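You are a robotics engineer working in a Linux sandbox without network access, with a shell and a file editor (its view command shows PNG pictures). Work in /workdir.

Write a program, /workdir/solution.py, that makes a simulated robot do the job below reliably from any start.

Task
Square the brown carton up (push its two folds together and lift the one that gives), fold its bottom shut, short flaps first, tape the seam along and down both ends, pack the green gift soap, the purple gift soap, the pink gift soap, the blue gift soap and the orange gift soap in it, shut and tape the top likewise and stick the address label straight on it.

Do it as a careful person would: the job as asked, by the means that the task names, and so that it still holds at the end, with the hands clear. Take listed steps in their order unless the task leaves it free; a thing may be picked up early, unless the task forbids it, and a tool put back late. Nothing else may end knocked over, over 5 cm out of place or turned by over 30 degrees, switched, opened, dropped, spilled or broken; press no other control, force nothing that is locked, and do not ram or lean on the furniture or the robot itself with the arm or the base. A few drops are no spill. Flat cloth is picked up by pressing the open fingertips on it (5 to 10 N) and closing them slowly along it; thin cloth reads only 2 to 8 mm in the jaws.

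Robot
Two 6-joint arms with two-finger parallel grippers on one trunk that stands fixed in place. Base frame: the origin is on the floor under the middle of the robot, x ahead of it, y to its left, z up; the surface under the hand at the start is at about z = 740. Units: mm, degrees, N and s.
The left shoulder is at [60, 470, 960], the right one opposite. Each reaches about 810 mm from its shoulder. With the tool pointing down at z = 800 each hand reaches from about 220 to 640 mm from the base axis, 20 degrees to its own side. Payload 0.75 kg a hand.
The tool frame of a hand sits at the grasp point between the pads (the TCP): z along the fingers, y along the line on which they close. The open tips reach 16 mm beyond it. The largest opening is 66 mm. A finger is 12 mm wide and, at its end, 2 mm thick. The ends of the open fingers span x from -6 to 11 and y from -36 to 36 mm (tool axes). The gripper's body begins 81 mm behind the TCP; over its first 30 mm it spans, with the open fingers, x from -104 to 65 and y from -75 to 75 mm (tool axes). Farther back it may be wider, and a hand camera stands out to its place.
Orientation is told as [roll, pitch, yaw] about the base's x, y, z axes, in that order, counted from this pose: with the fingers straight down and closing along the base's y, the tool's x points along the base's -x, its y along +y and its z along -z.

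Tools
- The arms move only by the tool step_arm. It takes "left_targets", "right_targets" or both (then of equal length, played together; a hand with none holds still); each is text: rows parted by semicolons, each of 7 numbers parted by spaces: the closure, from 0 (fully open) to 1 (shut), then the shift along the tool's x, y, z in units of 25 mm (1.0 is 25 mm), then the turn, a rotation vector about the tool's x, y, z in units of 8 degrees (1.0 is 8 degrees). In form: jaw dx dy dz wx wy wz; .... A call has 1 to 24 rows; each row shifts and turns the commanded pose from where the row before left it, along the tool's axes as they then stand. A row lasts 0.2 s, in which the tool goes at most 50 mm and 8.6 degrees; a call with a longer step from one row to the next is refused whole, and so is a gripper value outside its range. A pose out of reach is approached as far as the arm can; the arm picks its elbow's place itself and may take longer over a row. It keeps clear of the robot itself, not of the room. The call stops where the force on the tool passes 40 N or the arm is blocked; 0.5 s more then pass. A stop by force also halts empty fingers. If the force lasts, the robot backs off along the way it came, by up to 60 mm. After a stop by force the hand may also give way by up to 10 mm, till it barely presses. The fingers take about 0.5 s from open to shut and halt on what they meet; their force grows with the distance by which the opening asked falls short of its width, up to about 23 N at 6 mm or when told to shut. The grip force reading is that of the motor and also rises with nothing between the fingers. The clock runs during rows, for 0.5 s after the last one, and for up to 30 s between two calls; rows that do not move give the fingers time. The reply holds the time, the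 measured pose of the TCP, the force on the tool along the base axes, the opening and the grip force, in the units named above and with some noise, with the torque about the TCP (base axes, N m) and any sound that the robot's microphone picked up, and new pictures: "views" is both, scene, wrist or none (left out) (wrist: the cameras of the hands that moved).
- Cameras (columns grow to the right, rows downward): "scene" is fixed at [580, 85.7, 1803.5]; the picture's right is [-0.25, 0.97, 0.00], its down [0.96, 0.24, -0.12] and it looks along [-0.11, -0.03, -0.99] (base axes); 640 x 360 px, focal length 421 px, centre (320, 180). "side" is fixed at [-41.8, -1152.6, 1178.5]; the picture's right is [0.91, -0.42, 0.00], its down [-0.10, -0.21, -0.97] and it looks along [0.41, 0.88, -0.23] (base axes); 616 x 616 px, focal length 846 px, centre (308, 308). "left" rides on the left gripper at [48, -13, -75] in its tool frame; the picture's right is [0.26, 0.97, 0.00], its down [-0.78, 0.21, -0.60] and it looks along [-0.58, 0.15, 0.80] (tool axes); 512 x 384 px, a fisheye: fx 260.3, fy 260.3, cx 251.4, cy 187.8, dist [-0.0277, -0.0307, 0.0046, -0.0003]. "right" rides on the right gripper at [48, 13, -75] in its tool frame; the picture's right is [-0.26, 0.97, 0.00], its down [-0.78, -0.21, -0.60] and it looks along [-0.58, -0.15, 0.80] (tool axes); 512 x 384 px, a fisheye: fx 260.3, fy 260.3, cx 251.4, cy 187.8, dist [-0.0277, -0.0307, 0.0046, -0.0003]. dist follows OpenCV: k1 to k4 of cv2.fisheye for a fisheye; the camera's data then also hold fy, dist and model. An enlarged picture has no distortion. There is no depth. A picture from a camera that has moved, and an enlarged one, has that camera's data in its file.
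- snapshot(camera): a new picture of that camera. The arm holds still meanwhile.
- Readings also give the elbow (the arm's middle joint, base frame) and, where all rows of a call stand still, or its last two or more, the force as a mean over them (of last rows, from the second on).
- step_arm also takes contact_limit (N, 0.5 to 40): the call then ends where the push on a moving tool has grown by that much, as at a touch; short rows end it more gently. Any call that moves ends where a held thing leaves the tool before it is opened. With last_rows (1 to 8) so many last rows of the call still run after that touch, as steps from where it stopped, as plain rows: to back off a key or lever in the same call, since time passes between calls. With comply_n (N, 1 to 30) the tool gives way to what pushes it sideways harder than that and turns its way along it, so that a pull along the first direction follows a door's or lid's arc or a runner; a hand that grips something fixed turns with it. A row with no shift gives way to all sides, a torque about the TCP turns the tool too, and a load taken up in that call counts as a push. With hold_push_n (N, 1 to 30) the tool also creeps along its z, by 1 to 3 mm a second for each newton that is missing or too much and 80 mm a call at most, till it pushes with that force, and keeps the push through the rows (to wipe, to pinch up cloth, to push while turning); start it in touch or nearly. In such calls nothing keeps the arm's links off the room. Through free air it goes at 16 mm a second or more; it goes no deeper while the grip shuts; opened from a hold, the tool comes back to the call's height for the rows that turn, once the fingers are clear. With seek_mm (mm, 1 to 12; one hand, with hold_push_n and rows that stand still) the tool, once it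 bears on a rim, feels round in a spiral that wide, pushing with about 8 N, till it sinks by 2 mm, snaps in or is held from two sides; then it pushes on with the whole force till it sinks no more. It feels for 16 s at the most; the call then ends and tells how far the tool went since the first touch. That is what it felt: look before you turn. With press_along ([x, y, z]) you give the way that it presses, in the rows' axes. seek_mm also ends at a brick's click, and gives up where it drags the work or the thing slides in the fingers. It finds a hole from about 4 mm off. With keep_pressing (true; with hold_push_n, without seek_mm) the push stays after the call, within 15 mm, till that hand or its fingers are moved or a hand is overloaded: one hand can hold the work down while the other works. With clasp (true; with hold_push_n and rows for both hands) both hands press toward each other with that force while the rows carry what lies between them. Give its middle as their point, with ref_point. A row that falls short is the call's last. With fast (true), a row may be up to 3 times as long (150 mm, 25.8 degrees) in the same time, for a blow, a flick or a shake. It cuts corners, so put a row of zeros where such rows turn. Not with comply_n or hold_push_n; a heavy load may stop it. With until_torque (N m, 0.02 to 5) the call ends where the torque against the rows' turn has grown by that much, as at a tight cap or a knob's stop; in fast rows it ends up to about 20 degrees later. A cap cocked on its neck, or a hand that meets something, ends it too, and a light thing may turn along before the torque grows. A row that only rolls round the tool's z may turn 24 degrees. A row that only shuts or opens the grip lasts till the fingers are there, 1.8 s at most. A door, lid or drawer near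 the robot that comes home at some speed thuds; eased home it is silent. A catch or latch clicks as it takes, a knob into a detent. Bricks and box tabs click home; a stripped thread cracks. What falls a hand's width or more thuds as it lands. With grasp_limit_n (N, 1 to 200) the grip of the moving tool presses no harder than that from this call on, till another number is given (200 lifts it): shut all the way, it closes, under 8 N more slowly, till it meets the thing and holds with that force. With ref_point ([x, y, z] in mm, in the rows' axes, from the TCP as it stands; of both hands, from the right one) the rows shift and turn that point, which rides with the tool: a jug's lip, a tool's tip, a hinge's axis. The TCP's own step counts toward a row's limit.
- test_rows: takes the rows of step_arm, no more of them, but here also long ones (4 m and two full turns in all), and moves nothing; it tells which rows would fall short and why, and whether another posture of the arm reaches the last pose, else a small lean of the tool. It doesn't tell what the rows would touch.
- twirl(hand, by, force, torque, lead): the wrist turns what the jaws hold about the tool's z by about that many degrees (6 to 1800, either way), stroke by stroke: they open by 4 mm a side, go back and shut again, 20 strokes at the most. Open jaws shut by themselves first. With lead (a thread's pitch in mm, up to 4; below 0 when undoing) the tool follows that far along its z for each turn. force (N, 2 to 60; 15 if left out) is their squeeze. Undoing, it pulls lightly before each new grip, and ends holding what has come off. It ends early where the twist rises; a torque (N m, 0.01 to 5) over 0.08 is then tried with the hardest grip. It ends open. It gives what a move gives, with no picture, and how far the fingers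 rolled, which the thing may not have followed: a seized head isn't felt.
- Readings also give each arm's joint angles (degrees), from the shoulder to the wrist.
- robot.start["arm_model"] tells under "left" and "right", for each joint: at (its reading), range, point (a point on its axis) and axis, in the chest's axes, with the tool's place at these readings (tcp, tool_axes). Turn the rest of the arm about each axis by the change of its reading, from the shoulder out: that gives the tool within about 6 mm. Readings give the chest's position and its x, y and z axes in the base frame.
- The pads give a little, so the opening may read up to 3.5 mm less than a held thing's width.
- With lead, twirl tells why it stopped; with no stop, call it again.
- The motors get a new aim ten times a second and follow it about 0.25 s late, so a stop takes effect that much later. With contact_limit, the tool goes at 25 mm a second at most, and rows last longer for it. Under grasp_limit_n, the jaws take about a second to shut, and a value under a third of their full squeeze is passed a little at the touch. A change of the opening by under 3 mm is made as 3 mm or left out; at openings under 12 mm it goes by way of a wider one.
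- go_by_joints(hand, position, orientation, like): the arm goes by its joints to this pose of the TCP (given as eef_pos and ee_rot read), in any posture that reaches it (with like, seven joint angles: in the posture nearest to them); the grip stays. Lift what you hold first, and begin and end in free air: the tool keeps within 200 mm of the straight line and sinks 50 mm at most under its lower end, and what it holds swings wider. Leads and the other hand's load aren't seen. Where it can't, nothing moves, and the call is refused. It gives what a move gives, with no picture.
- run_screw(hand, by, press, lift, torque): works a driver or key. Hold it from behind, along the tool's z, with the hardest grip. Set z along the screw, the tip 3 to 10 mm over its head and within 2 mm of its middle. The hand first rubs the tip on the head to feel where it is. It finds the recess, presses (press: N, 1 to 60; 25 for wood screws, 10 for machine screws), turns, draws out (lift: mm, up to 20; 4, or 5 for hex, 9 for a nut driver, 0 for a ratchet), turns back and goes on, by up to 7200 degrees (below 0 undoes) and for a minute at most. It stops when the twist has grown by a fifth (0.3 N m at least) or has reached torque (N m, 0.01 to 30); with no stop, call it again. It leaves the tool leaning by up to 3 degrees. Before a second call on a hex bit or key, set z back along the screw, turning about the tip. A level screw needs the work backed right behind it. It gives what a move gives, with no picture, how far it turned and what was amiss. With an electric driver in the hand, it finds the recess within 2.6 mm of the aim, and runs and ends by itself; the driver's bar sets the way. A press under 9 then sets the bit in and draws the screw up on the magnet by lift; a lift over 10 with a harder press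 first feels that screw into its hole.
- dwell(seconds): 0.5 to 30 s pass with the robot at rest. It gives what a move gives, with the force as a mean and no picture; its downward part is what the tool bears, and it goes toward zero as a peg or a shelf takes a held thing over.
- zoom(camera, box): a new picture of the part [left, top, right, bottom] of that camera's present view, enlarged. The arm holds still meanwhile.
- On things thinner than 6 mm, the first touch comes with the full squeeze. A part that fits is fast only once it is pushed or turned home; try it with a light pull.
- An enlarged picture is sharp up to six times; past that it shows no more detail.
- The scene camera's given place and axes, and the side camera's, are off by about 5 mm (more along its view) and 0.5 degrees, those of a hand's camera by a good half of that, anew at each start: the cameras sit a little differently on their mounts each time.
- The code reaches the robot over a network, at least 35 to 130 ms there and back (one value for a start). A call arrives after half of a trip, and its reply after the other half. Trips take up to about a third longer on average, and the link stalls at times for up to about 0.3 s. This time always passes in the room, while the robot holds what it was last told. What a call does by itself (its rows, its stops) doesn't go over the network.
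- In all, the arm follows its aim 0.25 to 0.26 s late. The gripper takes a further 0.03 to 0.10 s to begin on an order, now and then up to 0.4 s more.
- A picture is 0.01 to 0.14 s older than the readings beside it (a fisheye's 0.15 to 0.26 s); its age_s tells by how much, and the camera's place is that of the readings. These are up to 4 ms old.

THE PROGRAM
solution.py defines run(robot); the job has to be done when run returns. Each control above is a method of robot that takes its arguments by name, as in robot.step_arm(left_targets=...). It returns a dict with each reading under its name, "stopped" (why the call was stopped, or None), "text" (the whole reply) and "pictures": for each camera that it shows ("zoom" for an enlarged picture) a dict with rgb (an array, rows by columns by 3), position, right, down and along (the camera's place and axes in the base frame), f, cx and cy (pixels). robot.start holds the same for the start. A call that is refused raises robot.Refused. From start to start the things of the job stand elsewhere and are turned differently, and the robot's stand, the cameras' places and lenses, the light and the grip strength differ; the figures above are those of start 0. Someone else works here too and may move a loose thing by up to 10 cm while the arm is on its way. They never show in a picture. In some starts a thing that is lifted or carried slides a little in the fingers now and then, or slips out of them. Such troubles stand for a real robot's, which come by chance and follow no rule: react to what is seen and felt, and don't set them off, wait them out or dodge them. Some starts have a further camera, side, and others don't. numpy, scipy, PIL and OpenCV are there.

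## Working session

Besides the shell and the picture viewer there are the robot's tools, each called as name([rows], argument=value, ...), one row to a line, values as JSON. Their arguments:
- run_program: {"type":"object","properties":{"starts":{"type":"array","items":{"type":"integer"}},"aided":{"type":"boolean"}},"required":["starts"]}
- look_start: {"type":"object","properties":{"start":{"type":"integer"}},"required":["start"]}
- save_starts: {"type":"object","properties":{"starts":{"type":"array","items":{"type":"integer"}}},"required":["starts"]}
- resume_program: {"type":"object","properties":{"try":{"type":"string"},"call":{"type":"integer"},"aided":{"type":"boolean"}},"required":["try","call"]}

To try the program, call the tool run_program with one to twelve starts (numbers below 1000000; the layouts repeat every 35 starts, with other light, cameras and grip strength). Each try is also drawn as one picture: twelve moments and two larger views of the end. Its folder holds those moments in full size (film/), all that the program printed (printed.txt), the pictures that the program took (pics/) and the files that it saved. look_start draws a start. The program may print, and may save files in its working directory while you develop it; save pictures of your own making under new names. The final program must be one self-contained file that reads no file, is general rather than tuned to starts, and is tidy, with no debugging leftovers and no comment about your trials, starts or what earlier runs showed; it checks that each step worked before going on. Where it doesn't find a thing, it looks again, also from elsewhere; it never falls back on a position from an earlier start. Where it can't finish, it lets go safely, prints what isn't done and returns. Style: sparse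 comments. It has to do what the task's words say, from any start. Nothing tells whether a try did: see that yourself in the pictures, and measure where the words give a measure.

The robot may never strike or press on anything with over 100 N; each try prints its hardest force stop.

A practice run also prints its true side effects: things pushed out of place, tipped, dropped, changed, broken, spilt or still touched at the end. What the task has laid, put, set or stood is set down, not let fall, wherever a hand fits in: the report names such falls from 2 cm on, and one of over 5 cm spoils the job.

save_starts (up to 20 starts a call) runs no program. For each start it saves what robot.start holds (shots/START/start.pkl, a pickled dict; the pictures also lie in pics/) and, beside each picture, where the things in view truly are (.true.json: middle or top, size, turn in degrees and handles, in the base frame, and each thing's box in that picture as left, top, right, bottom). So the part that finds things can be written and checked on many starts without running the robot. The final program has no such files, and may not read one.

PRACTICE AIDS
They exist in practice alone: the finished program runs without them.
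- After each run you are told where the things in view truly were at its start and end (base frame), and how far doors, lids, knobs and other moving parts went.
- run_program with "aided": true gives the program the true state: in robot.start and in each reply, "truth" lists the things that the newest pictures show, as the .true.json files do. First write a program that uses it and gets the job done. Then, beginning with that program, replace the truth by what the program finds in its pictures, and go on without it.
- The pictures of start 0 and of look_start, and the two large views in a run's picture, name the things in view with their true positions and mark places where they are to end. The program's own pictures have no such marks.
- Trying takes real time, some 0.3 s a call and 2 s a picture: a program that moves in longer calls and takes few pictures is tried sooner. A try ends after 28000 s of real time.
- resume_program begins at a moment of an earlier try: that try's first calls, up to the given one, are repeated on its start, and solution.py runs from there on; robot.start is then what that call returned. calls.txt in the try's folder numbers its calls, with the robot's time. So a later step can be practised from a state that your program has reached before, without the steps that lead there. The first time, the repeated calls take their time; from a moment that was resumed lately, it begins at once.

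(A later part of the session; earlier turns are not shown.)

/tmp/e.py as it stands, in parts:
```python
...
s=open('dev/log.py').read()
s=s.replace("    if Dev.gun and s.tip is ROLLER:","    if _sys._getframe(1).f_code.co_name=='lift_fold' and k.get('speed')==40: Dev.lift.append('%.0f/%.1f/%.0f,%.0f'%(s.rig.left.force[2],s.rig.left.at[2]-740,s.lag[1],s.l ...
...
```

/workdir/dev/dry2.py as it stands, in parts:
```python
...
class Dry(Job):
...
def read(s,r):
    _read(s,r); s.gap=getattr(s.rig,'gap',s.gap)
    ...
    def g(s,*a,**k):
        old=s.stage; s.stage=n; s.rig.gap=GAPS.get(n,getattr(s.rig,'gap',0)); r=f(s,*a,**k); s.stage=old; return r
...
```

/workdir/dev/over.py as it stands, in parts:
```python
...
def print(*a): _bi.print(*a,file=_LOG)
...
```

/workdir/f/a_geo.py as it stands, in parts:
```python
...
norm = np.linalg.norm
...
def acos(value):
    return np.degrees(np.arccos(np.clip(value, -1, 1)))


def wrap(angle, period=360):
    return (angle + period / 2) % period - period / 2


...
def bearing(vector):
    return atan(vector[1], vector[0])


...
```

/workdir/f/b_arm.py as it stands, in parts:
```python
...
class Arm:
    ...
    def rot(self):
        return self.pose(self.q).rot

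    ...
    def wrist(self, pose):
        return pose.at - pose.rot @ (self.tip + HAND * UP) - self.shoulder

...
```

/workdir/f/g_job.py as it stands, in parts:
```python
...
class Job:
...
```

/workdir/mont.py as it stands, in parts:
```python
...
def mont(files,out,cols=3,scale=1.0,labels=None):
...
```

```bash
cd /workdir && cat dev/dry2.py; cat f/a_geo.py; ls shots | tr '\n' ' '; ls -d runs/*_start{22,57,92,127,31,66,101,136}
```

```text
"kinematic dry run of the job over layouts: python3 dry2.py [-v] layouts..."
from ld import *
from lay import layout
from fake import Fake
import traceback,os
G=code(*sorted(f for f in os.listdir('/workdir/f') if f.endswith('.py'))); globals().update(G)
B=pickle.load(open('/workdir/dev/bounds.pkl','rb'))
def bounds(i):
    E,c,a=B[i]; lx=layout(i)['label'][0]
    if i in (9,16,17,21,34): E=min((208,258,308),key=lambda e:abs(lx-e-118)); c=(E+(355 if i==34 else 378),c[1],740)
    return E,Thing(vec(*c),a)
G['SAG'][:]=0; G['STICTION'][:]=0; G['STICTION_LOADED'][:]=0; G['STIFFNESS'][:]*=1e3
class Dry(Job):
    stage=''
    def look(s,expected=None,*_,**k):
        if expected is not None and not hasattr(s,'edge'): expected=Carton(LYING,s.L['c'],s.L['yaw']+90,2)
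        s.carton=s.rig.carton=expected or s.carton; s.rig.tuck(); return s.carton
    def find_label(s,*a): return Thing(vec(*s.L['label'],824),s.L.get('lyaw',-90)+90)
    def find_gun(s): return Thing(s.label.at(*eval(os.environ.get("PARK","0,109")),-46),s.label.angle)
    def find_soaps(s): return {k:Thing(vec(*c,779),y) for k,(c,y) in s.L['soaps'].items()}
Eye.survey=lambda s:None
G['refined']=lambda p,t,*a,**k:t; G['taped_part']=lambda *a:1; G['find_label']=lambda p,near,span,angle:Thing(near,angle)
def feel(s,reach,way=-UP): z=752 if s.side<0 else 741.5; s.move(To(level(s.at,z))); return s.at[2]
Arm.feel=feel
_read=Arm.read
def read(s,r):
    _read(s,r); s.gap=getattr(s.rig,'gap',s.gap)
Arm.read=read
GAPS=dict(take_soap=49,stand_up=3,take_gun=21,splay=3,drag=3,pack=49,take_label=.5)
def wrapstage(n):
    f=getattr(Job,n)
    def g(s,*a,**k):
        old=s.stage; s.stage=n; s.rig.gap=GAPS.get(n,getattr(s.rig,'gap',0)); r=f(s,*a,**k); s.stage=old; return r
    setattr(Dry,n,g)
ST='slide pin unpin lift_fold stand_up fold_short_flaps fold_long_flaps hold_shut take_gun run_tape put_gun clasp splay pack drag hold_short_flaps fold_top take_label lay_label press_label'.split()
for n in ST:
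    if hasattr(Job,n): wrapstage(n)
if os.path.exists('/workdir/dev/dry_extra.py'): exec(open('/workdir/dev/dry_extra.py').read())
GUNPTS=(GUN_FACES.reshape(-1,3)-GUN_GRIP)@GUN_IN_HAND.T
V='-v' in sys.argv; ids=[int(a) for a in sys.argv[1:] if a[0]!='-'] or range(35)
for i in ids:
    r=Fake(i,G); j=Dry(r); j.L=layout(i); G['find_bounds']=lambda *a:bounds(i); W={}
    def watch(h,q):
        a=r.A[h]; p,R,(P,_)=a.forward(q); o=p+(np.vstack([HAND_OUTLINE,GUNPTS]) if j.stage in('run_tape','put_gun') and h=='right' and a.load>.3 else HAND_OUTLINE)@R.T; w=W.setdefault((j.stage,h[0]),[0,999,999,999,999])
        if j.stage==os.environ.get('DRAW'): TRACE.append(o)
        if os.environ.get('DECK')==j.stage and ((o[:,2]<839)&(o[:,0]<185)).any():
            k=np.argmin(np.where(o[:,2]<839,o[:,0],999)); print(h,o[k].round(),'tool',((o[k]-p)@R).round(),'tcp',p.round(),[f'{f.name}:{f.lineno}' for f in traceback.extract_stack()[-12:-4] if f.name not in ('g','move','play','call')])
        low=o[o[:,2]<839]; w[0]=max(w[0],norm(P[3]-P[0])); w[1]=min(w[1],margin(q)); w[2]=min(w[2],abs(q[4]))
        w[3]=min(w[3],low[:,0].min()-185 if len(low) else 999); w[4]=min(w[4],((o[:,2]-740)*.72-j.rig.card.ahead(o)+999*((o[:,1]<getattr(j,'right_bound',0)+5)|(o[:,1]>getattr(j,'right_bound',0)+490))).min())
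    r.watch=watch; r.both=lambda:hands_apart(r,j.stage); msg=''
    try:
        for step in STEPS: step(j) if callable(step) else getattr(j,step)()
    except Trouble as t: msg=f'FAIL {j.stage}: {t}'+(traceback.format_exc() if V else '')
    bad=[f"{k[0][:12]}.{k[1]}:"+','.join(n+f'{v:.0f}' for n,v,b in zip(('w','m','s','deck','card'),w,(w[0]>564,w[1]<3,w[2]<6,w[3]<0,w[4]<5)) if b or V) for k,w in W.items() if V or w[0]>564 or w[1]<3 or w[2]<6 or w[3]<0 or w[4]<5]
    print(i,f't{r.t:.0f}',('\n  ' if V else ' ').join(bad),'|',*[f'{k[0][:9]}.{k[1]}{v:.0f}' for k,v in LEAN.items() if v>4],'| near',*[f'{k[:11]}{v:.0f}' for k,v in NEAR.items() if v<30],msg); '-w' in sys.argv and print(*[(k,v) for k,v in WHERE.items() if NEAR[k]<30],sep='\n'); os.environ.get("K") and print({k:round(v) for k,v in NEAR.items() if k[:1]=="L" and v<110}); LEAN.clear(); NEAR.clear(); WHERE.clear()
    if TRACE:
        pic=Picture(r.start['pictures']['scene']); im=cv2.resize(pic.rgb,None,fx=2,fy=2); P=np.vstack(TRACE); TRACE.clear(); c=j.rig.card
        gap=(P[:,2]-740)*.72-c.ahead(P)
        for p in pic.pixel(P[gap<3]): cv2.circle(im,tuple((2*p).astype(int).tolist()),2,(255,0,0),-1)
        for p in pic.pixel(np.array([c.at(0,y) for y in range(-300,300,10)])): cv2.circle(im,tuple((2*p).astype(int).tolist()),1,(0,255,255),-1)
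        m=(2*pic.pixel(c.at(-60,-100))).astype(int); im=im[max(m[1]-200,0):m[1]+200,max(m[0]-280,0):m[0]+280].copy(); cv2.putText(im,str(i),(4,16),0,.55,(255,255,0),2)
        globals().setdefault('IMS',[]).append(im); sheet(IMS,3)
"""Square up a flat carton, shut and tape its bottom, pack five soaps, shut and tape its top, label it.

Units are mm, degrees, N and s. Places are those that the scene camera sees; each arm is tied to them
by showing that camera its fingertips.
"""
import re
from contextlib import suppress
from itertools import product, zip_longest
from typing import NamedTuple

import cv2
import numpy as np
from scipy.optimize import least_squares, linear_sum_assignment
from scipy.spatial.transform import Rotation


class Trouble(Exception):
    """A step did not go as planned."""


# ---------------------------------------------------------------------------------------- geometry

def vec(*values):
    return np.array(values, float)


ZERO, UP = vec(0, 0, 0), vec(0, 0, 1)
TABLE = 740
FINGERS_DOWN = np.diag([-1.0, 1.0, -1.0])
norm = np.linalg.norm


def sin(angle):
    return np.sin(np.radians(angle))


def cos(angle):
    return np.cos(np.radians(angle))


def tan(angle):
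    return np.tan(np.radians(angle))


def atan(y, x):
    return np.degrees(np.arctan2(y, x))


def acos(value):
    return np.degrees(np.arccos(np.clip(value, -1, 1)))


def wrap(angle, period=360):
    return (angle + period / 2) % period - period / 2


def unit(vector):
    return vector / norm(vector)


def bearing(vector):
    return atan(vector[1], vector[0])


def heading(angle):
    return vec(cos(angle), sin(angle), 0)


def level(point, z):
    return vec(point[0], point[1], z)


def rot_y(angle):
    c, s = cos(angle), sin(angle)
    return np.array([[c, 0, s], [0, 1, 0], [-s, 0, c]])


def rot_z(angle):
    c, s = cos(angle), sin(angle)
    return np.array([[c, -s, 0], [s, c, 0], [0, 0, 1]])


def turn(axis, angle=1):
    return Rotation.from_rotvec(np.radians(axis * angle)).as_matrix()


def turn_between(first, second):
    return np.degrees(Rotation.from_matrix(first.T @ second).as_rotvec())


def aim(azimuth, dip, roll=0):
    """Tool axes with the fingers pointing toward `azimuth` and `dip` degrees below level."""
    return rot_z(azimuth) @ rot_y(90 + dip) @ rot_z(roll)


def frame(fingers, closing):
    z = unit(fingers)
    y = unit(closing - z * (closing @ z))
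    return np.column_stack([np.cross(y, z), y, z])


class Thing(NamedTuple):
    """Something that lies level, and the bearing of its length."""
    middle: np.ndarray
    angle: float

    def at(self, along, across, up=0):
        return self.middle + rot_z(self.angle) @ vec(along, across, up)

    def carrying(self, pose, goal):
        """Where a pose gets to that rides along as the thing is moved to `goal`."""
        twist = rot_z(wrap(goal.angle - self.angle, 180))
        return pose._replace(at=goal.middle + twist @ (pose.at - self.middle), rot=twist @ pose.rot)

    def ahead(self, points):
        return (points - self.middle) @ heading(self.angle)


class To(NamedTuple):
    """A waypoint of a hand's working point; what is None stays as it is."""
    at: np.ndarray = None
    rot: np.ndarray = None
    jaw: float = None
    push: np.ndarray = None

    def by(self, shift):
        return self._replace(at=self.at + shift)

    def pushing(self, force):
        return self._replace(push=force)

    def shut(self, jaw=1):
        return self._replace(jaw=jaw)

    def then(self, way):
        return To(*(old if new is None else new for old, new in zip(self, way)))

    def toward(self, end, part):
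        return To(self.at + (end.at - self.at) * part, self.rot @ turn(turn_between(self.rot, end.rot), part),
                  end.jaw, self.push + (end.push - self.push) * part)


0 1 10 11 12 13 14 15 16 17 18 19 2 20 21 22 23 24 25 26 27 28 29 3 30 31 32 33 34 4 5 6 7 8 9 runs/104_start22
runs/105_start22
runs/106_start31
runs/124_start66
runs/130_start57
runs/135_start127
runs/135_start136ls: cannot access 'runs/*_start92': No such file or directory
ls: cannot access 'runs/*_start101': No such file or directory
```

```bash
cd /workdir/dev && cat dry_extra.py | head -40; cat > t_sg.py <<'E'
import sys,re
src=open('dry2.py').read()
src=src.replace("V='-v' in sys.argv","""_sg=Job.soap_grip
def sg(s,soap,*a):
    r=_sg(s,soap,*a); g=r[0]; print('  d%.0f rel%.0f dip%d side%.0f w%.0f'%(norm((soap.middle-s.left.shoulder)[:2]),wrap(soap.angle-bearing(soap.middle-s.left.shoulder),180),r[1],90-acos(g.rot[2,1]),norm(s.left.wrist(g))),end=';'); return r
Job.soap_grip=sg
V='-v' in sys.argv""")
src=src.replace("    print(i,f't{r.t:.0f}',","    print(' <-',i,msg); LEAN.clear(); continue\n    print(i,f't{r.t:.0f}',")
exec(src)
E
export OMP_NUM_THREADS=1; (python3 t_sg.py $(seq 0 17) > /tmp/d1.txt & python3 t_sg.py $(seq 18 34) > /tmp/d2.txt; wait); cat /tmp/d1.txt /tmp/d2.txt | grep -E "side-?[1-9]|dip(56|62)"; grep -A12 "pack the orange" ../runs/130_start57/log.txt | cut -c1-200
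```

```text
STEPS=[lambda j:[s() for n,s in j.steps()]]
Dry.find_soap=lambda s,c:s.soaps[c]
Dry.find_label=lambda s,near,span,angle=0:Thing(vec(*s.L['label'],824),s.L.get('lyaw',-90)+90) if angle==0 else Thing(near,angle)
Eye.glance=lambda *a:None
class _S(list):
    def __contains__(s,x): return x!='snap'
    def count(s,x): return 9
    def __getitem__(s,k): return ['rip']*9
_ri=Rig.__init__
def _i(s,r): _ri(s,r); s.sounds=_S()
Rig.__init__=_i
_eased=Arm.eased
def eased(s,p):
    q=_eased(s,p)
    if q is not p and sys._getframe(2).f_code.co_name=='track' and sys._getframe(3).f_code.co_name!='track' and 'postures' not in [sys._getframe(k).f_code.co_name for k in (3,4)]:
        k=(j.stage,s.name[0]); LEAN[k]=max(LEAN.get(k,0),norm(turn_between(p.rot,q.rot)))
    return q
Arm.eased=eased; LEAN={}
if '-q' in sys.argv:
    _play=Rig.play
    def play(s,paths,**k):
        if j.stage in os.environ.get('S','').split(): print(j.stage,*[f'{a.name[0]} {p[-1][0].round()}' for a,p in paths.items()],sys._getframe(2).f_lineno)
        _play(s,paths,**k)
    Rig.play=play
def _cloud():
    P=[]
    def box(x,y,z):
        g=np.array(np.meshgrid(*[np.linspace(a,b,max(2,int((b-a)/14)+1)) for a,b in (x,y,z)])).reshape(3,-1).T
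        P.append(g[((g==[x[0],y[0],z[0]])|(g==[x[1],y[1],z[1]])).any(axis=1)])
    box((-28,28),(-75,75),(-98,-73)); box((45,65),(-25,25),(-90,-70)); box((-110,-60),(-25,25),(-138,-96)); box((-32,32),(-32,32),(-200,-98))
    return np.vstack(P)
CLOUD=_cloud()
def hand_cloud(a,q,jaw):
    p,R,_=a.forward(q); g=33*(1-jaw)
    F=[(sx*x,sy*(g+y),z) for z,x,y in ((16,5,2),(5,9,8),(-5,12,13),(-20,17,19),(-35,22,25),(-50,30,25),(-70,30,25)) for sx in (-1,0,1) for sy in (-1,1)]
    return p+np.vstack([CLOUD,F])@R.T
NEAR={}
def hands_apart(r,stage):
    c=[hand_cloud(r.A[h],r.q[h],r.jaw[h]) for h in ('left','right')]
    from scipy.spatial.distance import cdist
  d399 rel-72 dip75 side0 w386;  d441 rel-65 dip75 side0 w422;  d482 rel-79 dip75 side0 w475;  d517 rel-60 dip75 side0 w493;  d578 rel-72 dip62 side0 w556; <- 0 
  d520 rel40 dip75 side21 w516;  d611 rel27 dip68 side0 w545;  d473 rel27 dip75 side0 w428;  d572 rel29 dip75 side0 w527;  d490 rel19 dip75 side0 w539; <- 1 
  d640 rel16 dip62 side0 w550;  d532 rel11 dip75 side0 w482;  d664 rel18 dip56 side0 w559;  d561 rel29 dip75 side0 w516;  d649 rel31 dip56 side0 w556; <- 6 
  d333 rel-58 dip75 side0 w309;  d398 rel-51 dip62 side0 w347;  d409 rel-69 dip75 side0 w393;  d464 rel-49 dip62 side0 w409;  d509 rel-63 dip75 side0 w487; <- 10 
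  d366 rel-52 dip75 side0 w337;  d440 rel-47 dip62 side0 w383;  d439 rel-64 dip75 side0 w419;  d501 rel-45 dip62 side0 w441;  d540 rel-59 dip75 side0 w516; <- 13 
  d473 rel-73 dip75 side0 w461;  d513 rel-68 dip75 side0 w496;  d556 rel-80 dip75 side0 w549;  d590 rel-62 dip62 side0 w553;  d652 rel-73 dip62 side19 w558; <- 22 
  d298 rel-59 dip75 side0 w275;  d362 rel-51 dip68 side0 w320;  d376 rel-70 dip75 side0 w362;  d428 rel-49 dip62 side0 w374;  d475 rel-64 dip75 side0 w455; <- 27 
  d606 rel-71 dip68 side7 w558;  d585 rel-88 dip75 side8 w558;  d525 rel-73 dip68 side0 w508;  d501 rel-78 dip75 side0 w493;  d427 rel-72 dip75 side0 w414; <- 28 
  d528 rel22 dip75 side0 w480;  d633 rel12 dip62 side0 w541;  d506 rel8 dip75 side0 w455;  d614 rel13 dip68 side0 w542;  d553 rel2 dip75 side0 w501; <- 31 
#571 == 13 pack the orange soap t968 real1163
#578 glance (array([-13.,   6.]), -1)
#582 TROUBLE something is in the left hand's way ['<lambda>:1180', 'pack:1696', 'put_soap:1707', 'take_soap:1738'] l[700. 437. 804.] gap65.4 r[ 304. -651. 1175.] gap36.3
#584 w? b[? ? ? ?] t[? 0 ? -4]
#589 look standi [410  38  89  91  -3   2  -5 -32] moved [0 0 0] true-est [-0.1 -1.3 -1. ] 2 w? b[? ? ? ?] t[? 0 ? -4]
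#596 glance (array([ 5., -2.]), 0)
#604 gap 49.5 N 16.6 lag [-0.6  0.4  1.2]
#618 look standi [410  38  89  91  -3   2  -5 -32] moved [0 0 0] true-est [-0.3 -1.4 -1. ] 1 w88 b[90 ? 90 90] t[0 0 -28 -4]
#618 == 14 spread its flaps t1054 real1269
#639 look standi [410  38  89  91  -3  -1 -21 -29] moved [ 0 -1  0] true-est [ 0.3 -0.2 -1. ] 2 w88 b[90 ? 90 90] t[0 0 -27 -19]
#639 == 15 move it back t1094 real1316
#648 gap 2.4 N 32.9 lag [ 0.2  0.5 -0.4]
#652 followed 3 l at [ 80. -13.  37.] lag [ 4. -2. -1.] push [ 2. -0. -2.]
```

View /workdir/runs/135_start131/film.png

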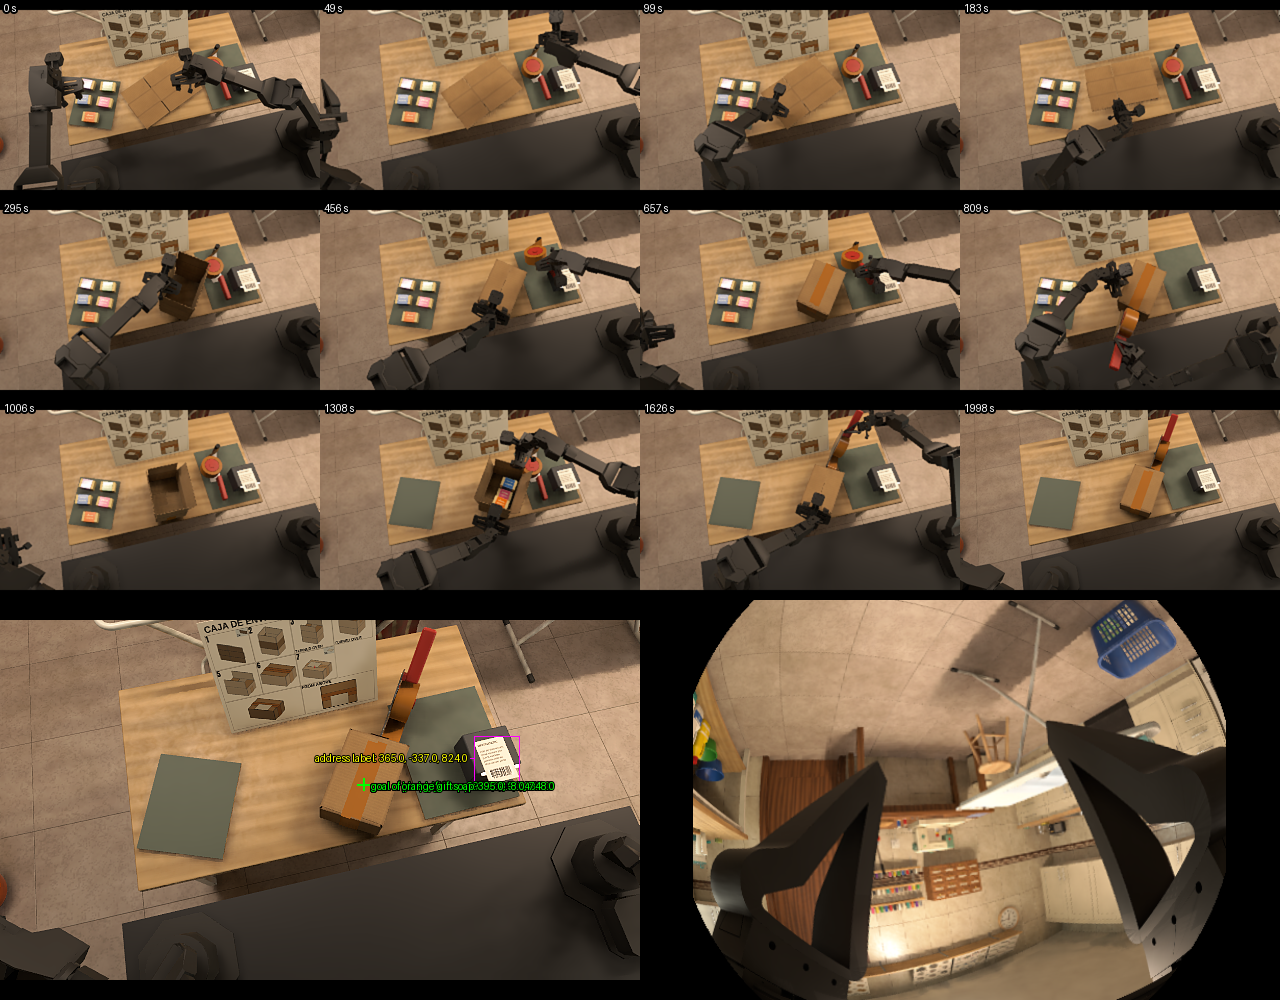

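```bash
cd /workdir && cat f/f_gun.py; ls runs/135_start131; grep -v -E "step_arm$|zoom$|test_rows$|go_by_joints$|dwell$|snapshot$" runs/135_start131/calls.txt | head -20
```

```text
# ------------------------------------------------------------------------------------ the tape gun

GUN_IN_HAND = frame(vec(cos(41.5), 0, -sin(41.5)), vec(0, -1, 0))
GUN_GRIP, ROLLER = vec(42, 0, -10), vec(231, -34, 0)        # from the middle of the handle
GUN_FACES = np.array(prism([(-60, -10.5), (69, -10.5), (69, 10.5), (-60, 10.5)], -15, 15)
                     + prism([(128 + 53 * cos(angle), 27 + 53 * sin(angle)) for angle in range(0, 360, 30)], -24, 24)
                     + [[(72, -14, -29), (240, -34, -29), (163, 43, -29), (72, 43, -29)]])
GUN_CARRY = vec(10, 0, 90, 0, 60, -60)
FIRST_END, SEAM, LAST_END = -1, 0, 1
TOUCHING, CLEAR = 12, 28


class Gun:
    """The tape gun in a hand, whose working point is the roller.

    Its long lever makes it nod in the jaws and pries them open; the camera and their gap tell how far.
    The roller has to lie flat, so the gun is brought into reach mostly by turning it in the plane that it
    rolls on. It is kept off the upright, where the hand is too stiff.
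    """

    # For each face: the place that is hardest to reach; tilt, lean and swing at ease and when stretched; pushes.
    FACES = {FIRST_END: (-10, (-51, 0, -1), (-47, 16, -4), (5, 7, 8)),
             SEAM: (-91, (-22, 1, -1), (-16, 6, -10), (5, 7, 8)),
             LAST_END: (-16, (61, 0, 2), (54, 14, 5), (6.5, 8, 9))}

    def __init__(self, arm, eye, box):
        self.arm, self.eye, self.box, self.sounds = arm, eye, box, arm.rig.sounds
        self.snug, self.angles, self.missed = arm.gap, {}, set()
        self.aside = {FIRST_END: 0, SEAM: 3, LAST_END: 3}
        self.believe(np.zeros(5))
        for face in self.FACES:
            self.choose_angles(face)

    def believe(self, state):
        """The state is the turn about the tool's y and z, how far the handle has slid out, and a level shift."""
        self.state, self.axes = state, rot_z(state[1]) @ rot_y(state[0]) @ GUN_IN_HAND
        self.arm.tip = self.axes @ (ROLLER - GUN_GRIP - UP * state[2]) + state[3:] @ self.arm.rot[:2]

    def pried(self):
        return 4.6 * max(self.arm.gap - self.snug, 0)

    def see(self, face):
        """Find the gun in the hand; tell whether it was seen well enough."""
        def shape(states):
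            axes = rot @ Rotation.from_euler("yz", states[:, :2], True).as_matrix() @ GUN_IN_HAND
            grip = tcp - axes[..., 2] * states[:, 2:3] + states[:, 3:] @ np.eye(2, 3)
            return np.einsum("sij,qkj->sqki", axes, GUN_FACES - GUN_GRIP) + grip[:, None, None]

        tcp, rot, _ = self.arm.forward(self.arm.q)
        nod, pry, slide = self.state[:3]
        pry, doubt = (pry, 2) if face else (.75 * self.pried(), self.pried() / 4 + 2)
        edges = Edges(self.eye.close_up(tcp + rot @ self.arm.tip / 4, 360), tcp)
        fits = [edges.fit(shape, vec(nod, pry, slide + more, 0, 0), vec(15, doubt, .7 * more, 4, 4), vec(2, 2, 1, 1, 1))
                for more in (0, 16)]
        state, score = fits[int(fits[1][1] > 1.3 * fits[0][1])]
        if not 15 < self.arm.gap < 30:
            raise Trouble("the gun slipped")
        if score > .22:
            self.believe(state)
        return score > .22

    def pose(self, at, tilt, lean, swing):
        u = self.box.u
        down, back = -UP * cos(tilt) - u * sin(tilt), -u * cos(tilt) + UP * sin(tilt)
        rot = rot_z(swing) @ turn(u, -lean) @ np.column_stack([down, back, np.cross(down, back)])
        return To(at, rot @ self.axes.T, 1, ZERO)

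    def on(self, face, along, off=None, push=0):
        """The roller's axle `off` from a face, or as far from it as it is now."""
        box, aside = self.box, self.aside[face]
        at, out = (box.at(face * (LONG + 2), aside, along), face * box.u) if face else (box.at(along, aside, 0), UP)
        if off is None:
            off = (self.arm.at - at) @ out
            if abs(off - TOUCHING) > 22:
                raise Trouble("the roller has missed the carton")
        return self.pose(at + out * off, *self.angles[face]).pushing(-push * out)

    def choose_angles(self, face):
        along, easy, stretched, _ = self.FACES[face]
        for angles in np.linspace(easy, stretched, 17):
            self.angles[face] = angles + vec(0, 0, abs(face) * np.clip(self.box.corner - 90, -2, 2))
            if norm(self.arm.wrist(self.on(face, along, TOUCHING))) < REACH:
                break

    def roll(self, *way):
        for waypoint in way:
            self.arm.move(waypoint, speed=25, spin=15)
            if norm(self.arm.lag) > 28:
                raise Trouble("the roller is caught")

    def gauge(self, face):
        if face or self.arm.row.push.any():
            self.believe(np.r_[self.state[0], (face or 1) * self.pried(), self.state[2:]])

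    def lift(self, face, along):
        self.arm.move(self.on(face, along, CLEAR)._replace(rot=None))
        self.gauge(face)
        self.arm.go(self.on(face, along, CLEAR))

    def land(self, face, along, most):
        """Once down, the roller does not slide sideways, so it is lifted to be set right.

        A first miss comes from the gun's giving way in the jaws; only a further one shows a wrong aim.
        """
        arm = self.arm
        for _ in range(3):
            self.see(face)
            if arm.row.push.any():
                miss = (arm.at - self.box.top) @ self.box.n
                if -7 < miss < 7 + max(self.aside[face], 0):
                    return
                self.aside[face] = np.clip(self.aside[face] - miss / 2, -9, 9) if face in self.missed else 0
                self.missed.add(face)
                self.lift(face, along)
                self.see(face)
            self.choose_angles(face)
            self.lift(face, along)
            self.roll(self.on(face, along, TOUCHING))
            push = 0
            for _ in range(5):
                push = max(push, min(push + most / 3, max(most - 3, 3.5) if face and self.pried() > 4 else most))
                arm.move(self.on(face, along, push=push), To(), speed=25, spin=15)
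                self.gauge(face)

    def stroke(self, face, first, last, rips):
        """Roll along a face, harder each time, until the tape has been heard to unroll that often in one piece."""
        start = len(self.sounds)
        for count, push in enumerate(self.FACES[face][-1]):
            if count:
                self.lift(face, last)
                self.arm.move(self.on(face, first, CLEAR), speed=60)
            self.land(face, first, push)
            for along in ((first + last) / 2, last):
                self.roll(self.on(face, along, push=norm(self.arm.row.push)))
                self.gauge(face)
            pieces = " ".join(self.sounds[start:]).split("snap")
            if pieces[0 if face == LAST_END else -1].count("rip") >= rips:
                return True
        return False

    @property
    def cuts(self):
        return self.sounds.count("snap")

    def carry(self, *way):
        """To the first of these poses, with the gun hanging free and the wrist bent down."""
        choices = self.arm.postures(way)
        if not choices:
            raise Trouble(f"the gun cannot reach {way[0].at.round()} and on")
        self.arm.glide([GUN_CARRY, choices[0][1]])

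    def bring(self):
        self.carry(self.on(SEAM, -160, 60), self.on(FIRST_END, -40, CLEAR), self.on(LAST_END, -55, CLEAR))
        self.arm.move(self.pose(self.box.at(-150, 0, 0), *self.angles[FIRST_END] + vec(12, 0, 0)),
                      self.on(FIRST_END, -46, CLEAR))
        if not self.see(FIRST_END) or self.state[2] > 10:
            raise Trouble("the gun does not sit well in the jaws")

    def over_first_edge(self):
        self.arm.move(self.on(FIRST_END, 0, CLEAR - 6), self.on(FIRST_END, CLEAR + 6, CLEAR - 8),
                      self.on(SEAM, -91, CLEAR + 4), speed=60)

    def over_last_edge(self):
        self.arm.move(self.on(SEAM, 103, CLEAR + 4))
        self.see(SEAM)
        self.choose_angles(LAST_END)
        self.arm.move(self.pose(self.box.at(118, 0, CLEAR), 25, 4, 0), self.on(LAST_END, 12, CLEAR),
                      self.on(LAST_END, -16, CLEAR), speed=60)

    def cut(self):
        """Tip the blade into the tape, and take the gun off the wall."""
        arm, pressing, cuts = self.arm, self.arm.goal, self.cuts
        for tilt in (44, 39, 34):
            if self.cuts == cuts:
                self.roll(self.pose(pressing.at, tilt, *self.angles[LAST_END][1:]).pushing(pressing.push))
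        arm.glide([arm.row.wanted + vec(3.5, 0, 0, 0, 0, 0)], speed=35)

    def leave(self):
        """Up by shoulder and elbow together; else a stretched arm's friction passes for a collision."""
        arm, above = self.arm, self.box.at(0, 0, 90)
        arm.glide([arm.row.wanted - max(above[2] - arm.at[2], 0) * vec(0, .09, .015, 0, 0, 0)], speed=70)
        arm.move(self.pose(above, 0, 5, 0), speed=70, spin=25)


calls.txt
film
film.png
pics
printed.txt
solution.py
```

```bash
cd /workdir && cat > dev/cp.py <<'E'
"cp.py run start t0 t1 cols scale [step]: montage of a clean run's pictures between two times"
import sys,glob
sys.path.insert(0,'/workdir'); from mont import mont
run,st,t0,t1,cols,sc=sys.argv[1:7]; d=f'/workdir/runs/{run}_start{st}'
calls=[l.split() for l in open(d+'/calls.txt') if l.split()[-1] in('zoom','snapshot')]
pics=sorted((p for p in glob.glob(d+'/pics/*.png') if not p.split('/')[-1].startswith('000')),key=lambda p:int(p.split('/')[-1].split('_')[0]))
print(len(calls),len(pics))
sel=[(c,p) for c,p in zip(calls,pics) if float(t0)<=float(c[1])<=float(t1)][::int(sys.argv[7]) if len(sys.argv)>7 else 1]
print([(c[0],c[1],p.split('/')[-1][:-9]) for c,p in sel])
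mont([p for c,p in sel],'/workdir/v/a.png',int(cols),float(sc),[f'#{c[0]} {c[1]}s' for c,p in sel])
E
python3 dev/cp.py 135 131 1400 1800 6 0.42
```

```text
133 133
[('906', '1420.6', '968'), ('971', '1514.9', '1034'), ('972', '1520.2', '1035'), ('989', '1546.7', '1053'), ('1007', '1573.2', '1071'), ('1008', '1573.7', '1072'), ('1019', '1584.0', '1083'), ('1027', '1593.2', '1091'), ('1038', '1603.5', '1102'), ('1046', '1612.1', '1110'), ('1057', '1622.2', '1121'), ('1061', '1628.2', '1126'), ('1072', '1638.9', '1137'), ('1081', '1656.0', '1146'), ('1086', '1660.0', '1151'), ('1097', '1670.2', '1162'), ('1101', '1675.9', '1166'), ('1103', '1679.6', '1168'), ('1114', '1690.9', '1179'), ('1119', '1695.1', '1184'), ('1130', '1705.2', '1195'), ('1151', '1752.3', '1217'), ('1152', '1754.4', '1218'), ('1168', '1778.7', '1234')]
```

View /workdir/v/a.png

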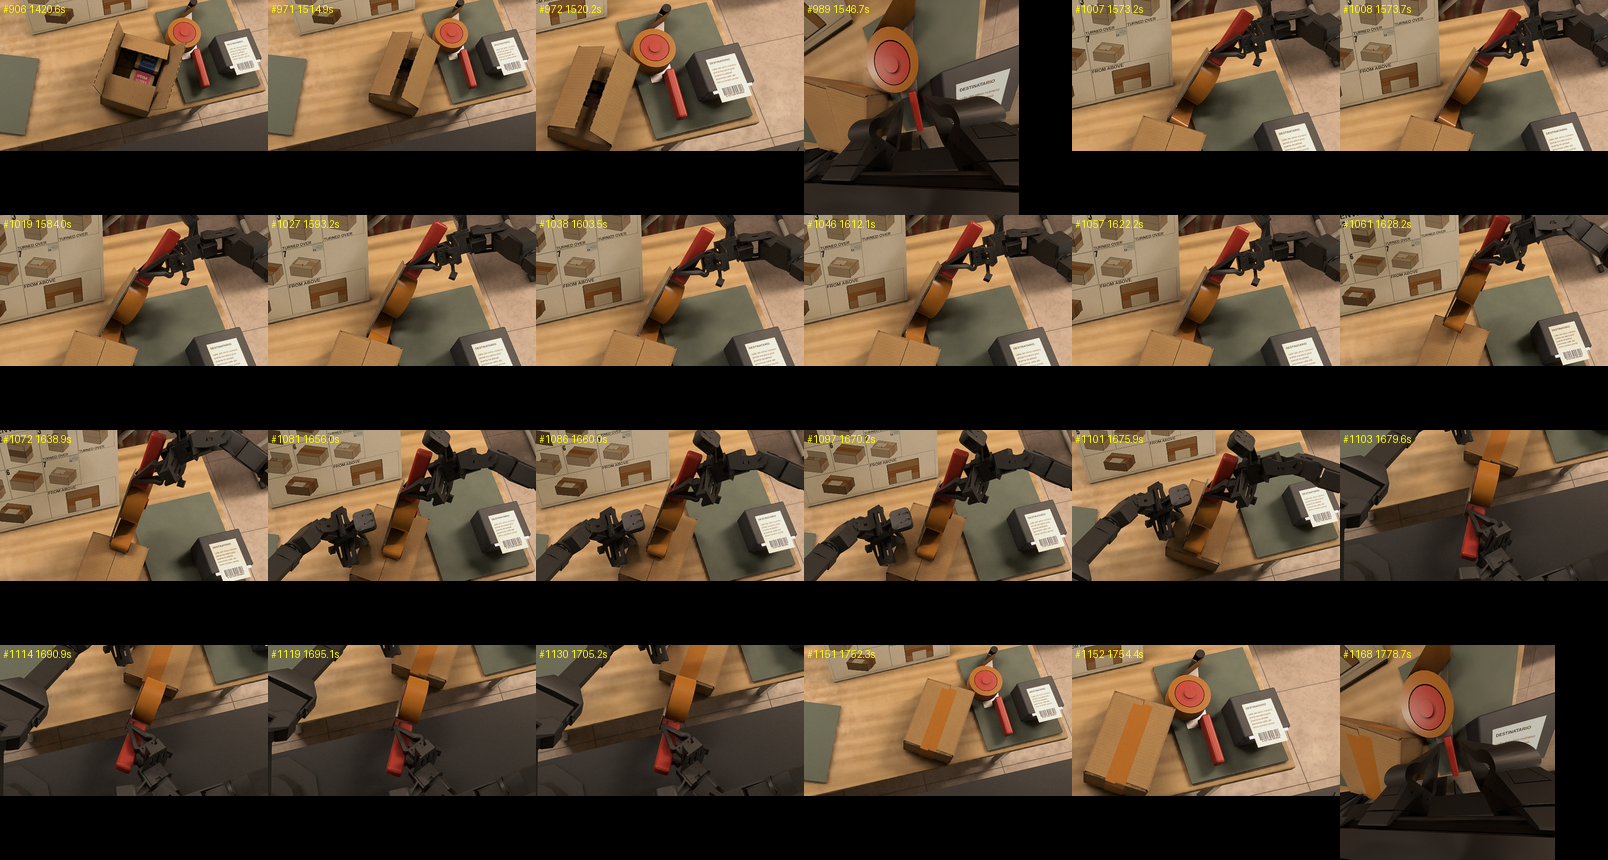

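```bash
cd /workdir && python3 dev/cp.py 135 131 1790 2000 4 0.62; sed -n 1180,1312p runs/135_start131/calls.txt | awk '{printf "%s:%s:%s ", $1,$2,substr($4,1,4)}'
```

```text
133 133
[('1188', '1807.5', '1255'), ('1189', '1808.0', '1256'), ('1200', '1818.1', '1267'), ('1208', '1827.0', '1275'), ('1218', '1836.3', '1285'), ('1222', '1839.6', '1289'), ('1233', '1849.7', '1300'), ('1241', '1858.4', '1308'), ('1252', '1868.5', '1319'), ('1284', '1911.9', '1352'), ('1285', '1929.9', '1353'), ('1286', '1930.0', '1354'), ('1289', '1935.0', '1357'), ('1293', '1941.0', '1361'), ('1294', '1959.0', '1362'), ('1295', '1959.1', '1363'), ('1298', '1963.5', '1366'), ('1302', '1969.5', '1370'), ('1303', '1987.2', '1371'), ('1304', '1987.3', '1372'), ('1307', '1991.8', '1375')]
1180:1790.4:step 1181:1793.5:step 1182:1796.5:step 1183:1797.5:step 1184:1799.0:step 1185:1800.4:step 1186:1805.5:step 1187:1807.5:step 1188:1807.5:zoom 1189:1808.0:zoom 1190:1809.1:step 1191:1809.9:step 1192:1810.9:step 1193:1811.8:step 1194:1813.2:step 1195:1814.2:step 1196:1815.1:step 1197:1816.1:step 1198:1817.0:step 1199:1818.0:step 1200:1818.1:zoom 1201:1820.0:step 1202:1821.7:step 1203:1822.8:step 1204:1823.6:step 1205:1824.5:step 1206:1825.5:step 1207:1826.9:step 1208:1827.0:zoom 1209:1828.1:step 1210:1828.8:step 1211:1829.8:step 1212:1831.2:step 1213:1832.1:step 1214:1833.1:step 1215:1834.1:step 1216:1835.2:step 1217:1836.2:step 1218:1836.3:zoom 1219:1837.8:step 1220:1838.5:step 1221:1839.5:step 1222:1839.6:zoom 1223:1840.7:step 1224:1841.5:step 1225:1842.4:step 1226:1843.4:step 1227:1844.8:step 1228:1845.8:step 1229:1846.8:step 1230:1847.7:step 1231:1848.7:step 1232:1849.7:step 1233:1849.7:zoom 1234:1851.7:step 1235:1853.2:step 1236:1854.2:step 1237:1855.0:step 1238:1855.9:step 1239:1856.9:step 1240:1858.3:step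 1241:1858.4:zoom 1242:1859.5:step 1243:1860.3:step 1244:1861.2:step 1245:1862.2:step 1246:1863.6:step 1247:1864.5:step 1248:1865.5:step 1249:1866.5:step 1250:1867.4:step 1251:1868.4:step 1252:1868.5:zoom 1253:1870.4:step 1254:1871.9:step 1255:1873.8:step 1256:1875.4:step 1257:1876.1:go_b 1258:1881.6:step 1259:1882.4:step 1260:1883.2:go_b 1261:1884.8:step 1262:1885.6:go_b 1263:1887.3:step 1264:1888.2:go_b 1265:1889.9:step 1266:1890.7:go_b 1267:1892.2:step 1268:1893.0:go_b 1269:1894.1:step 1270:1895.2:step 1271:1896.4:step 1272:1897.3:step 1273:1898.1:step 1274:1899.1:step 1275:1899.9:step 1276:1900.7:step 1277:1901.6:step 1278:1902.6:step 1279:1903.5:step 1280:1904.7:step 1281:1906.7:step 1282:1907.5:go_b 1283:1911.9:step 1284:1911.9:zoom 1285:1929.9:zoom 1286:1930.0:zoom 1287:1934.2:step 1288:1935.0:step 1289:1935.0:zoom 1290:1938.6:step 1291:1939.8:step 1292:1940.9:step 1293:1941.0:zoom 1294:1959.0:zoom 1295:1959.1:zoom 1296:1962.7:step 1297:1963.5:step 1298:1963.5:zoom 1299:1967.1:step 1300:1968.3:step 1301:1969.5:step 1302:1969.5:zoom 1303:1987.2:zoom 1304:1987.3:zoom 1305:1990.9:step 1306:1991.7:step 1307:1991.8:zoom 1308:1995.3:step 1309:1996.5:step 1310:1997.7:step 
```

View /workdir/v/a.png

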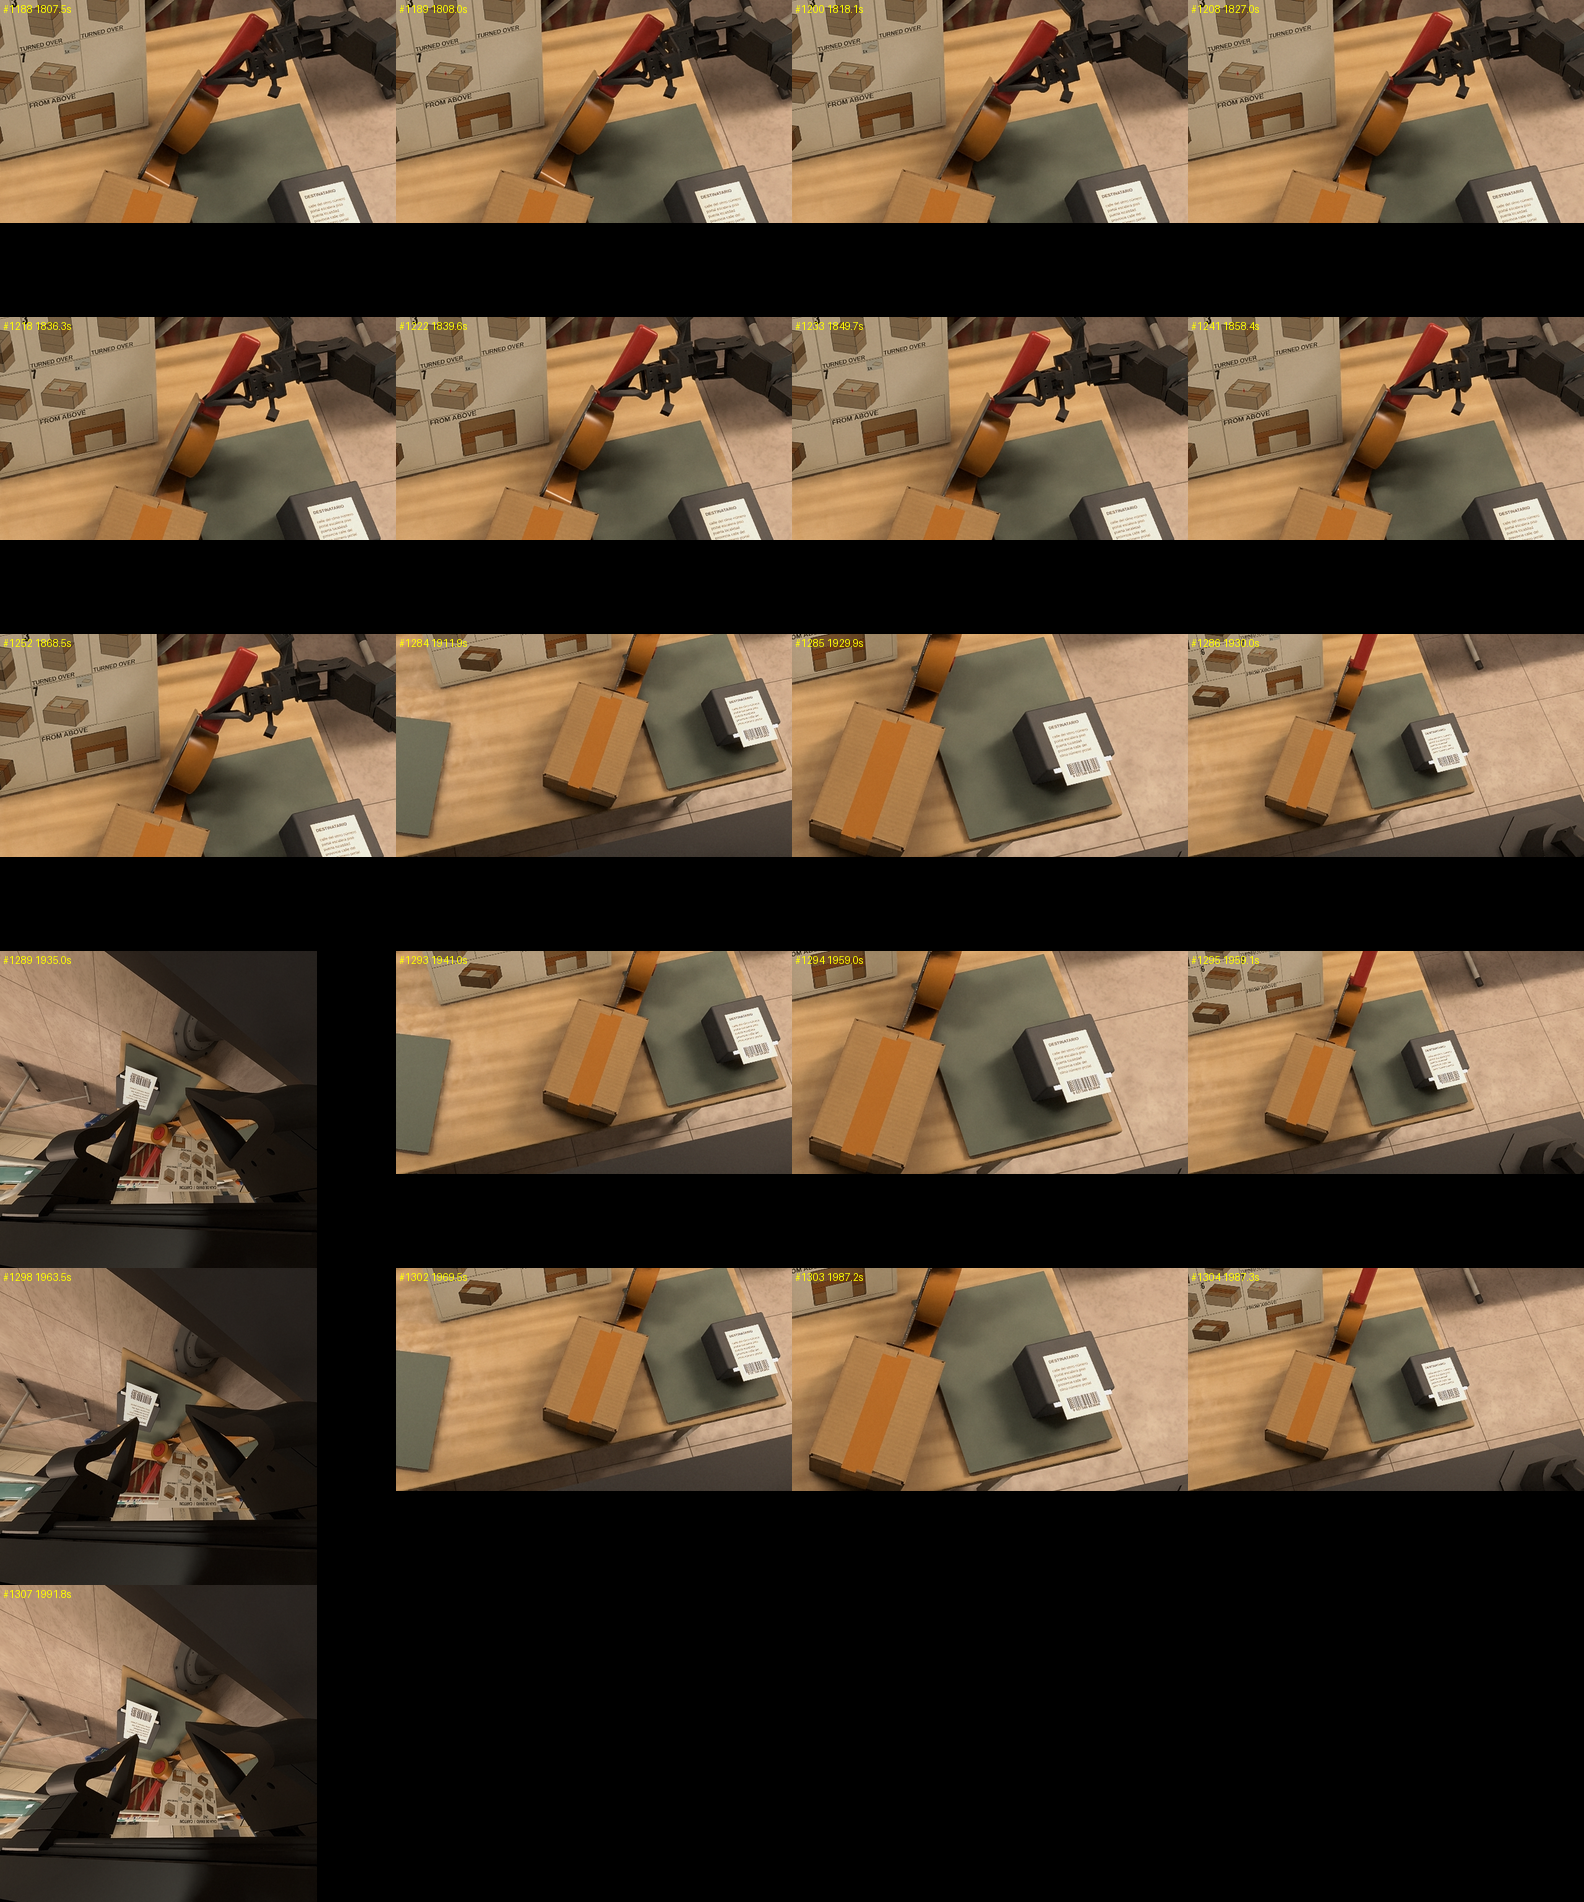

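```bash
cd /workdir && python3 dev/cp.py 135 204 1380 1700 5 0.5; tail -n 150 runs/135_start204/calls.txt | awk '{printf "%s:%s:%s ", $1,$2,substr($4,1,4)}'
```

```text
106 106
[('848', '1394.6', '910'), ('849', '1395.0', '911'), ('859', '1404.6', '921'), ('863', '1410.7', '925'), ('874', '1421.6', '936'), ('883', '1439.0', '945'), ('887', '1444.8', '949'), ('889', '1448.6', '951'), ('900', '1460.1', '963'), ('921', '1507.4', '984'), ('922', '1509.5', '985'), ('923', '1509.6', '986'), ('943', '1553.2', '1007'), ('948', '1564.0', '1012'), ('949', '1583.4', '1013'), ('950', '1583.6', '1014'), ('958', '1601.6', '1022'), ('963', '1612.1', '1027'), ('964', '1626.7', '1028'), ('965', '1626.8', '1030'), ('972', '1643.9', '1037'), ('977', '1654.6', '1042'), ('978', '1670.3', '1043'), ('979', '1670.4', '1044'), ('987', '1688.3', '1052')]
842:1383.0:step 843:1384.0:step 844:1385.7:step 845:1387.2:step 846:1392.4:step 847:1394.4:step 848:1394.6:zoom 849:1395.0:zoom 850:1396.1:step 851:1396.9:step 852:1398.0:step 853:1399.4:step 854:1400.4:step 855:1401.4:step 856:1402.5:step 857:1403.5:step 858:1404.5:step 859:1404.6:zoom 860:1406.6:step 861:1408.2:step 862:1410.6:step 863:1410.7:zoom 864:1411.8:step 865:1412.9:step 866:1413.9:step 867:1414.9:step 868:1416.3:step 869:1417.4:step 870:1418.4:step 871:1419.4:step 872:1420.5:step 873:1421.5:step 874:1421.6:zoom 875:1425.0:step 876:1428.0:step 877:1431.0:step 878:1434.1:step 879:1435.4:step 880:1436.8:step 881:1437.8:step 882:1438.9:step 883:1439.0:zoom 884:1441.2:step 885:1443.6:step 886:1444.6:step 887:1444.8:zoom 888:1448.5:step 889:1448.6:zoom 890:1449.7:step 891:1450.6:step 892:1451.6:step 893:1452.6:step 894:1454.0:step 895:1455.1:step 896:1456.1:step 897:1457.1:step 898:1458.5:step 899:1460.0:step 900:1460.1:zoom 901:1462.0:step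 902:1463.5:step 903:1465.3:step 904:1466.3:step 905:1467.9:step 906:1470.7:step 907:1476.2:step 908:1477.5:step 909:1480.1:step 910:1483.5:step 911:1488.6:step 912:1490.5:step 913:1491.5:step 914:1492.5:step 915:1494.8:step 916:1496.0:step 917:1499.8:step 918:1501.3:step 919:1503.7:step 920:1507.2:step 921:1507.4:zoom 922:1509.5:zoom 923:1509.6:zoom 924:1515.2:step 925:1516.2:step 926:1516.3:test 927:1518.4:step 928:1519.4:step 929:1520.4:step 930:1522.4:step 931:1523.5:step 932:1525.3:step 933:1528.5:step 934:1530.2:step 935:1535.6:step 936:1537.4:step 937:1542.9:step 938:1548.3:step 939:1549.3:step 940:1551.0:step 941:1552.0:step 942:1553.0:step 943:1553.2:zoom 944:1555.3:step 945:1557.1:step 946:1562.7:step 947:1563.9:step 948:1564.0:zoom 949:1583.4:zoom 950:1583.6:zoom 951:1589.1:step 952:1591.1:step 953:1596.7:step 954:1597.8:step 955:1599.4:step 956:1600.4:step 957:1601.5:step 958:1601.6:zoom 959:1603.5:step 960:1605.3:step 961:1610.8:step 962:1612.0:step 963:1612.1:zoom 964:1626.7:zoom 965:1626.8:zoom 966:1632.6:step 967:1634.7:step 968:1640.1:step 969:1641.1:step 970:1642.8:step 971:1643.8:step 972:1643.9:zoom 973:1646.0:step 974:1647.8:step 975:1653.2:step 976:1654.5:step 977:1654.6:zoom 978:1670.3:zoom 979:1670.4:zoom 980:1675.9:step 981:1677.9:step 982:1683.4:step 983:1684.4:step 984:1686.2:step 985:1687.2:step 986:1688.2:step 987:1688.3:zoom 988:1690.2:step 989:1692.2:step 990:1697.7:step 991:1698.9:step 
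```

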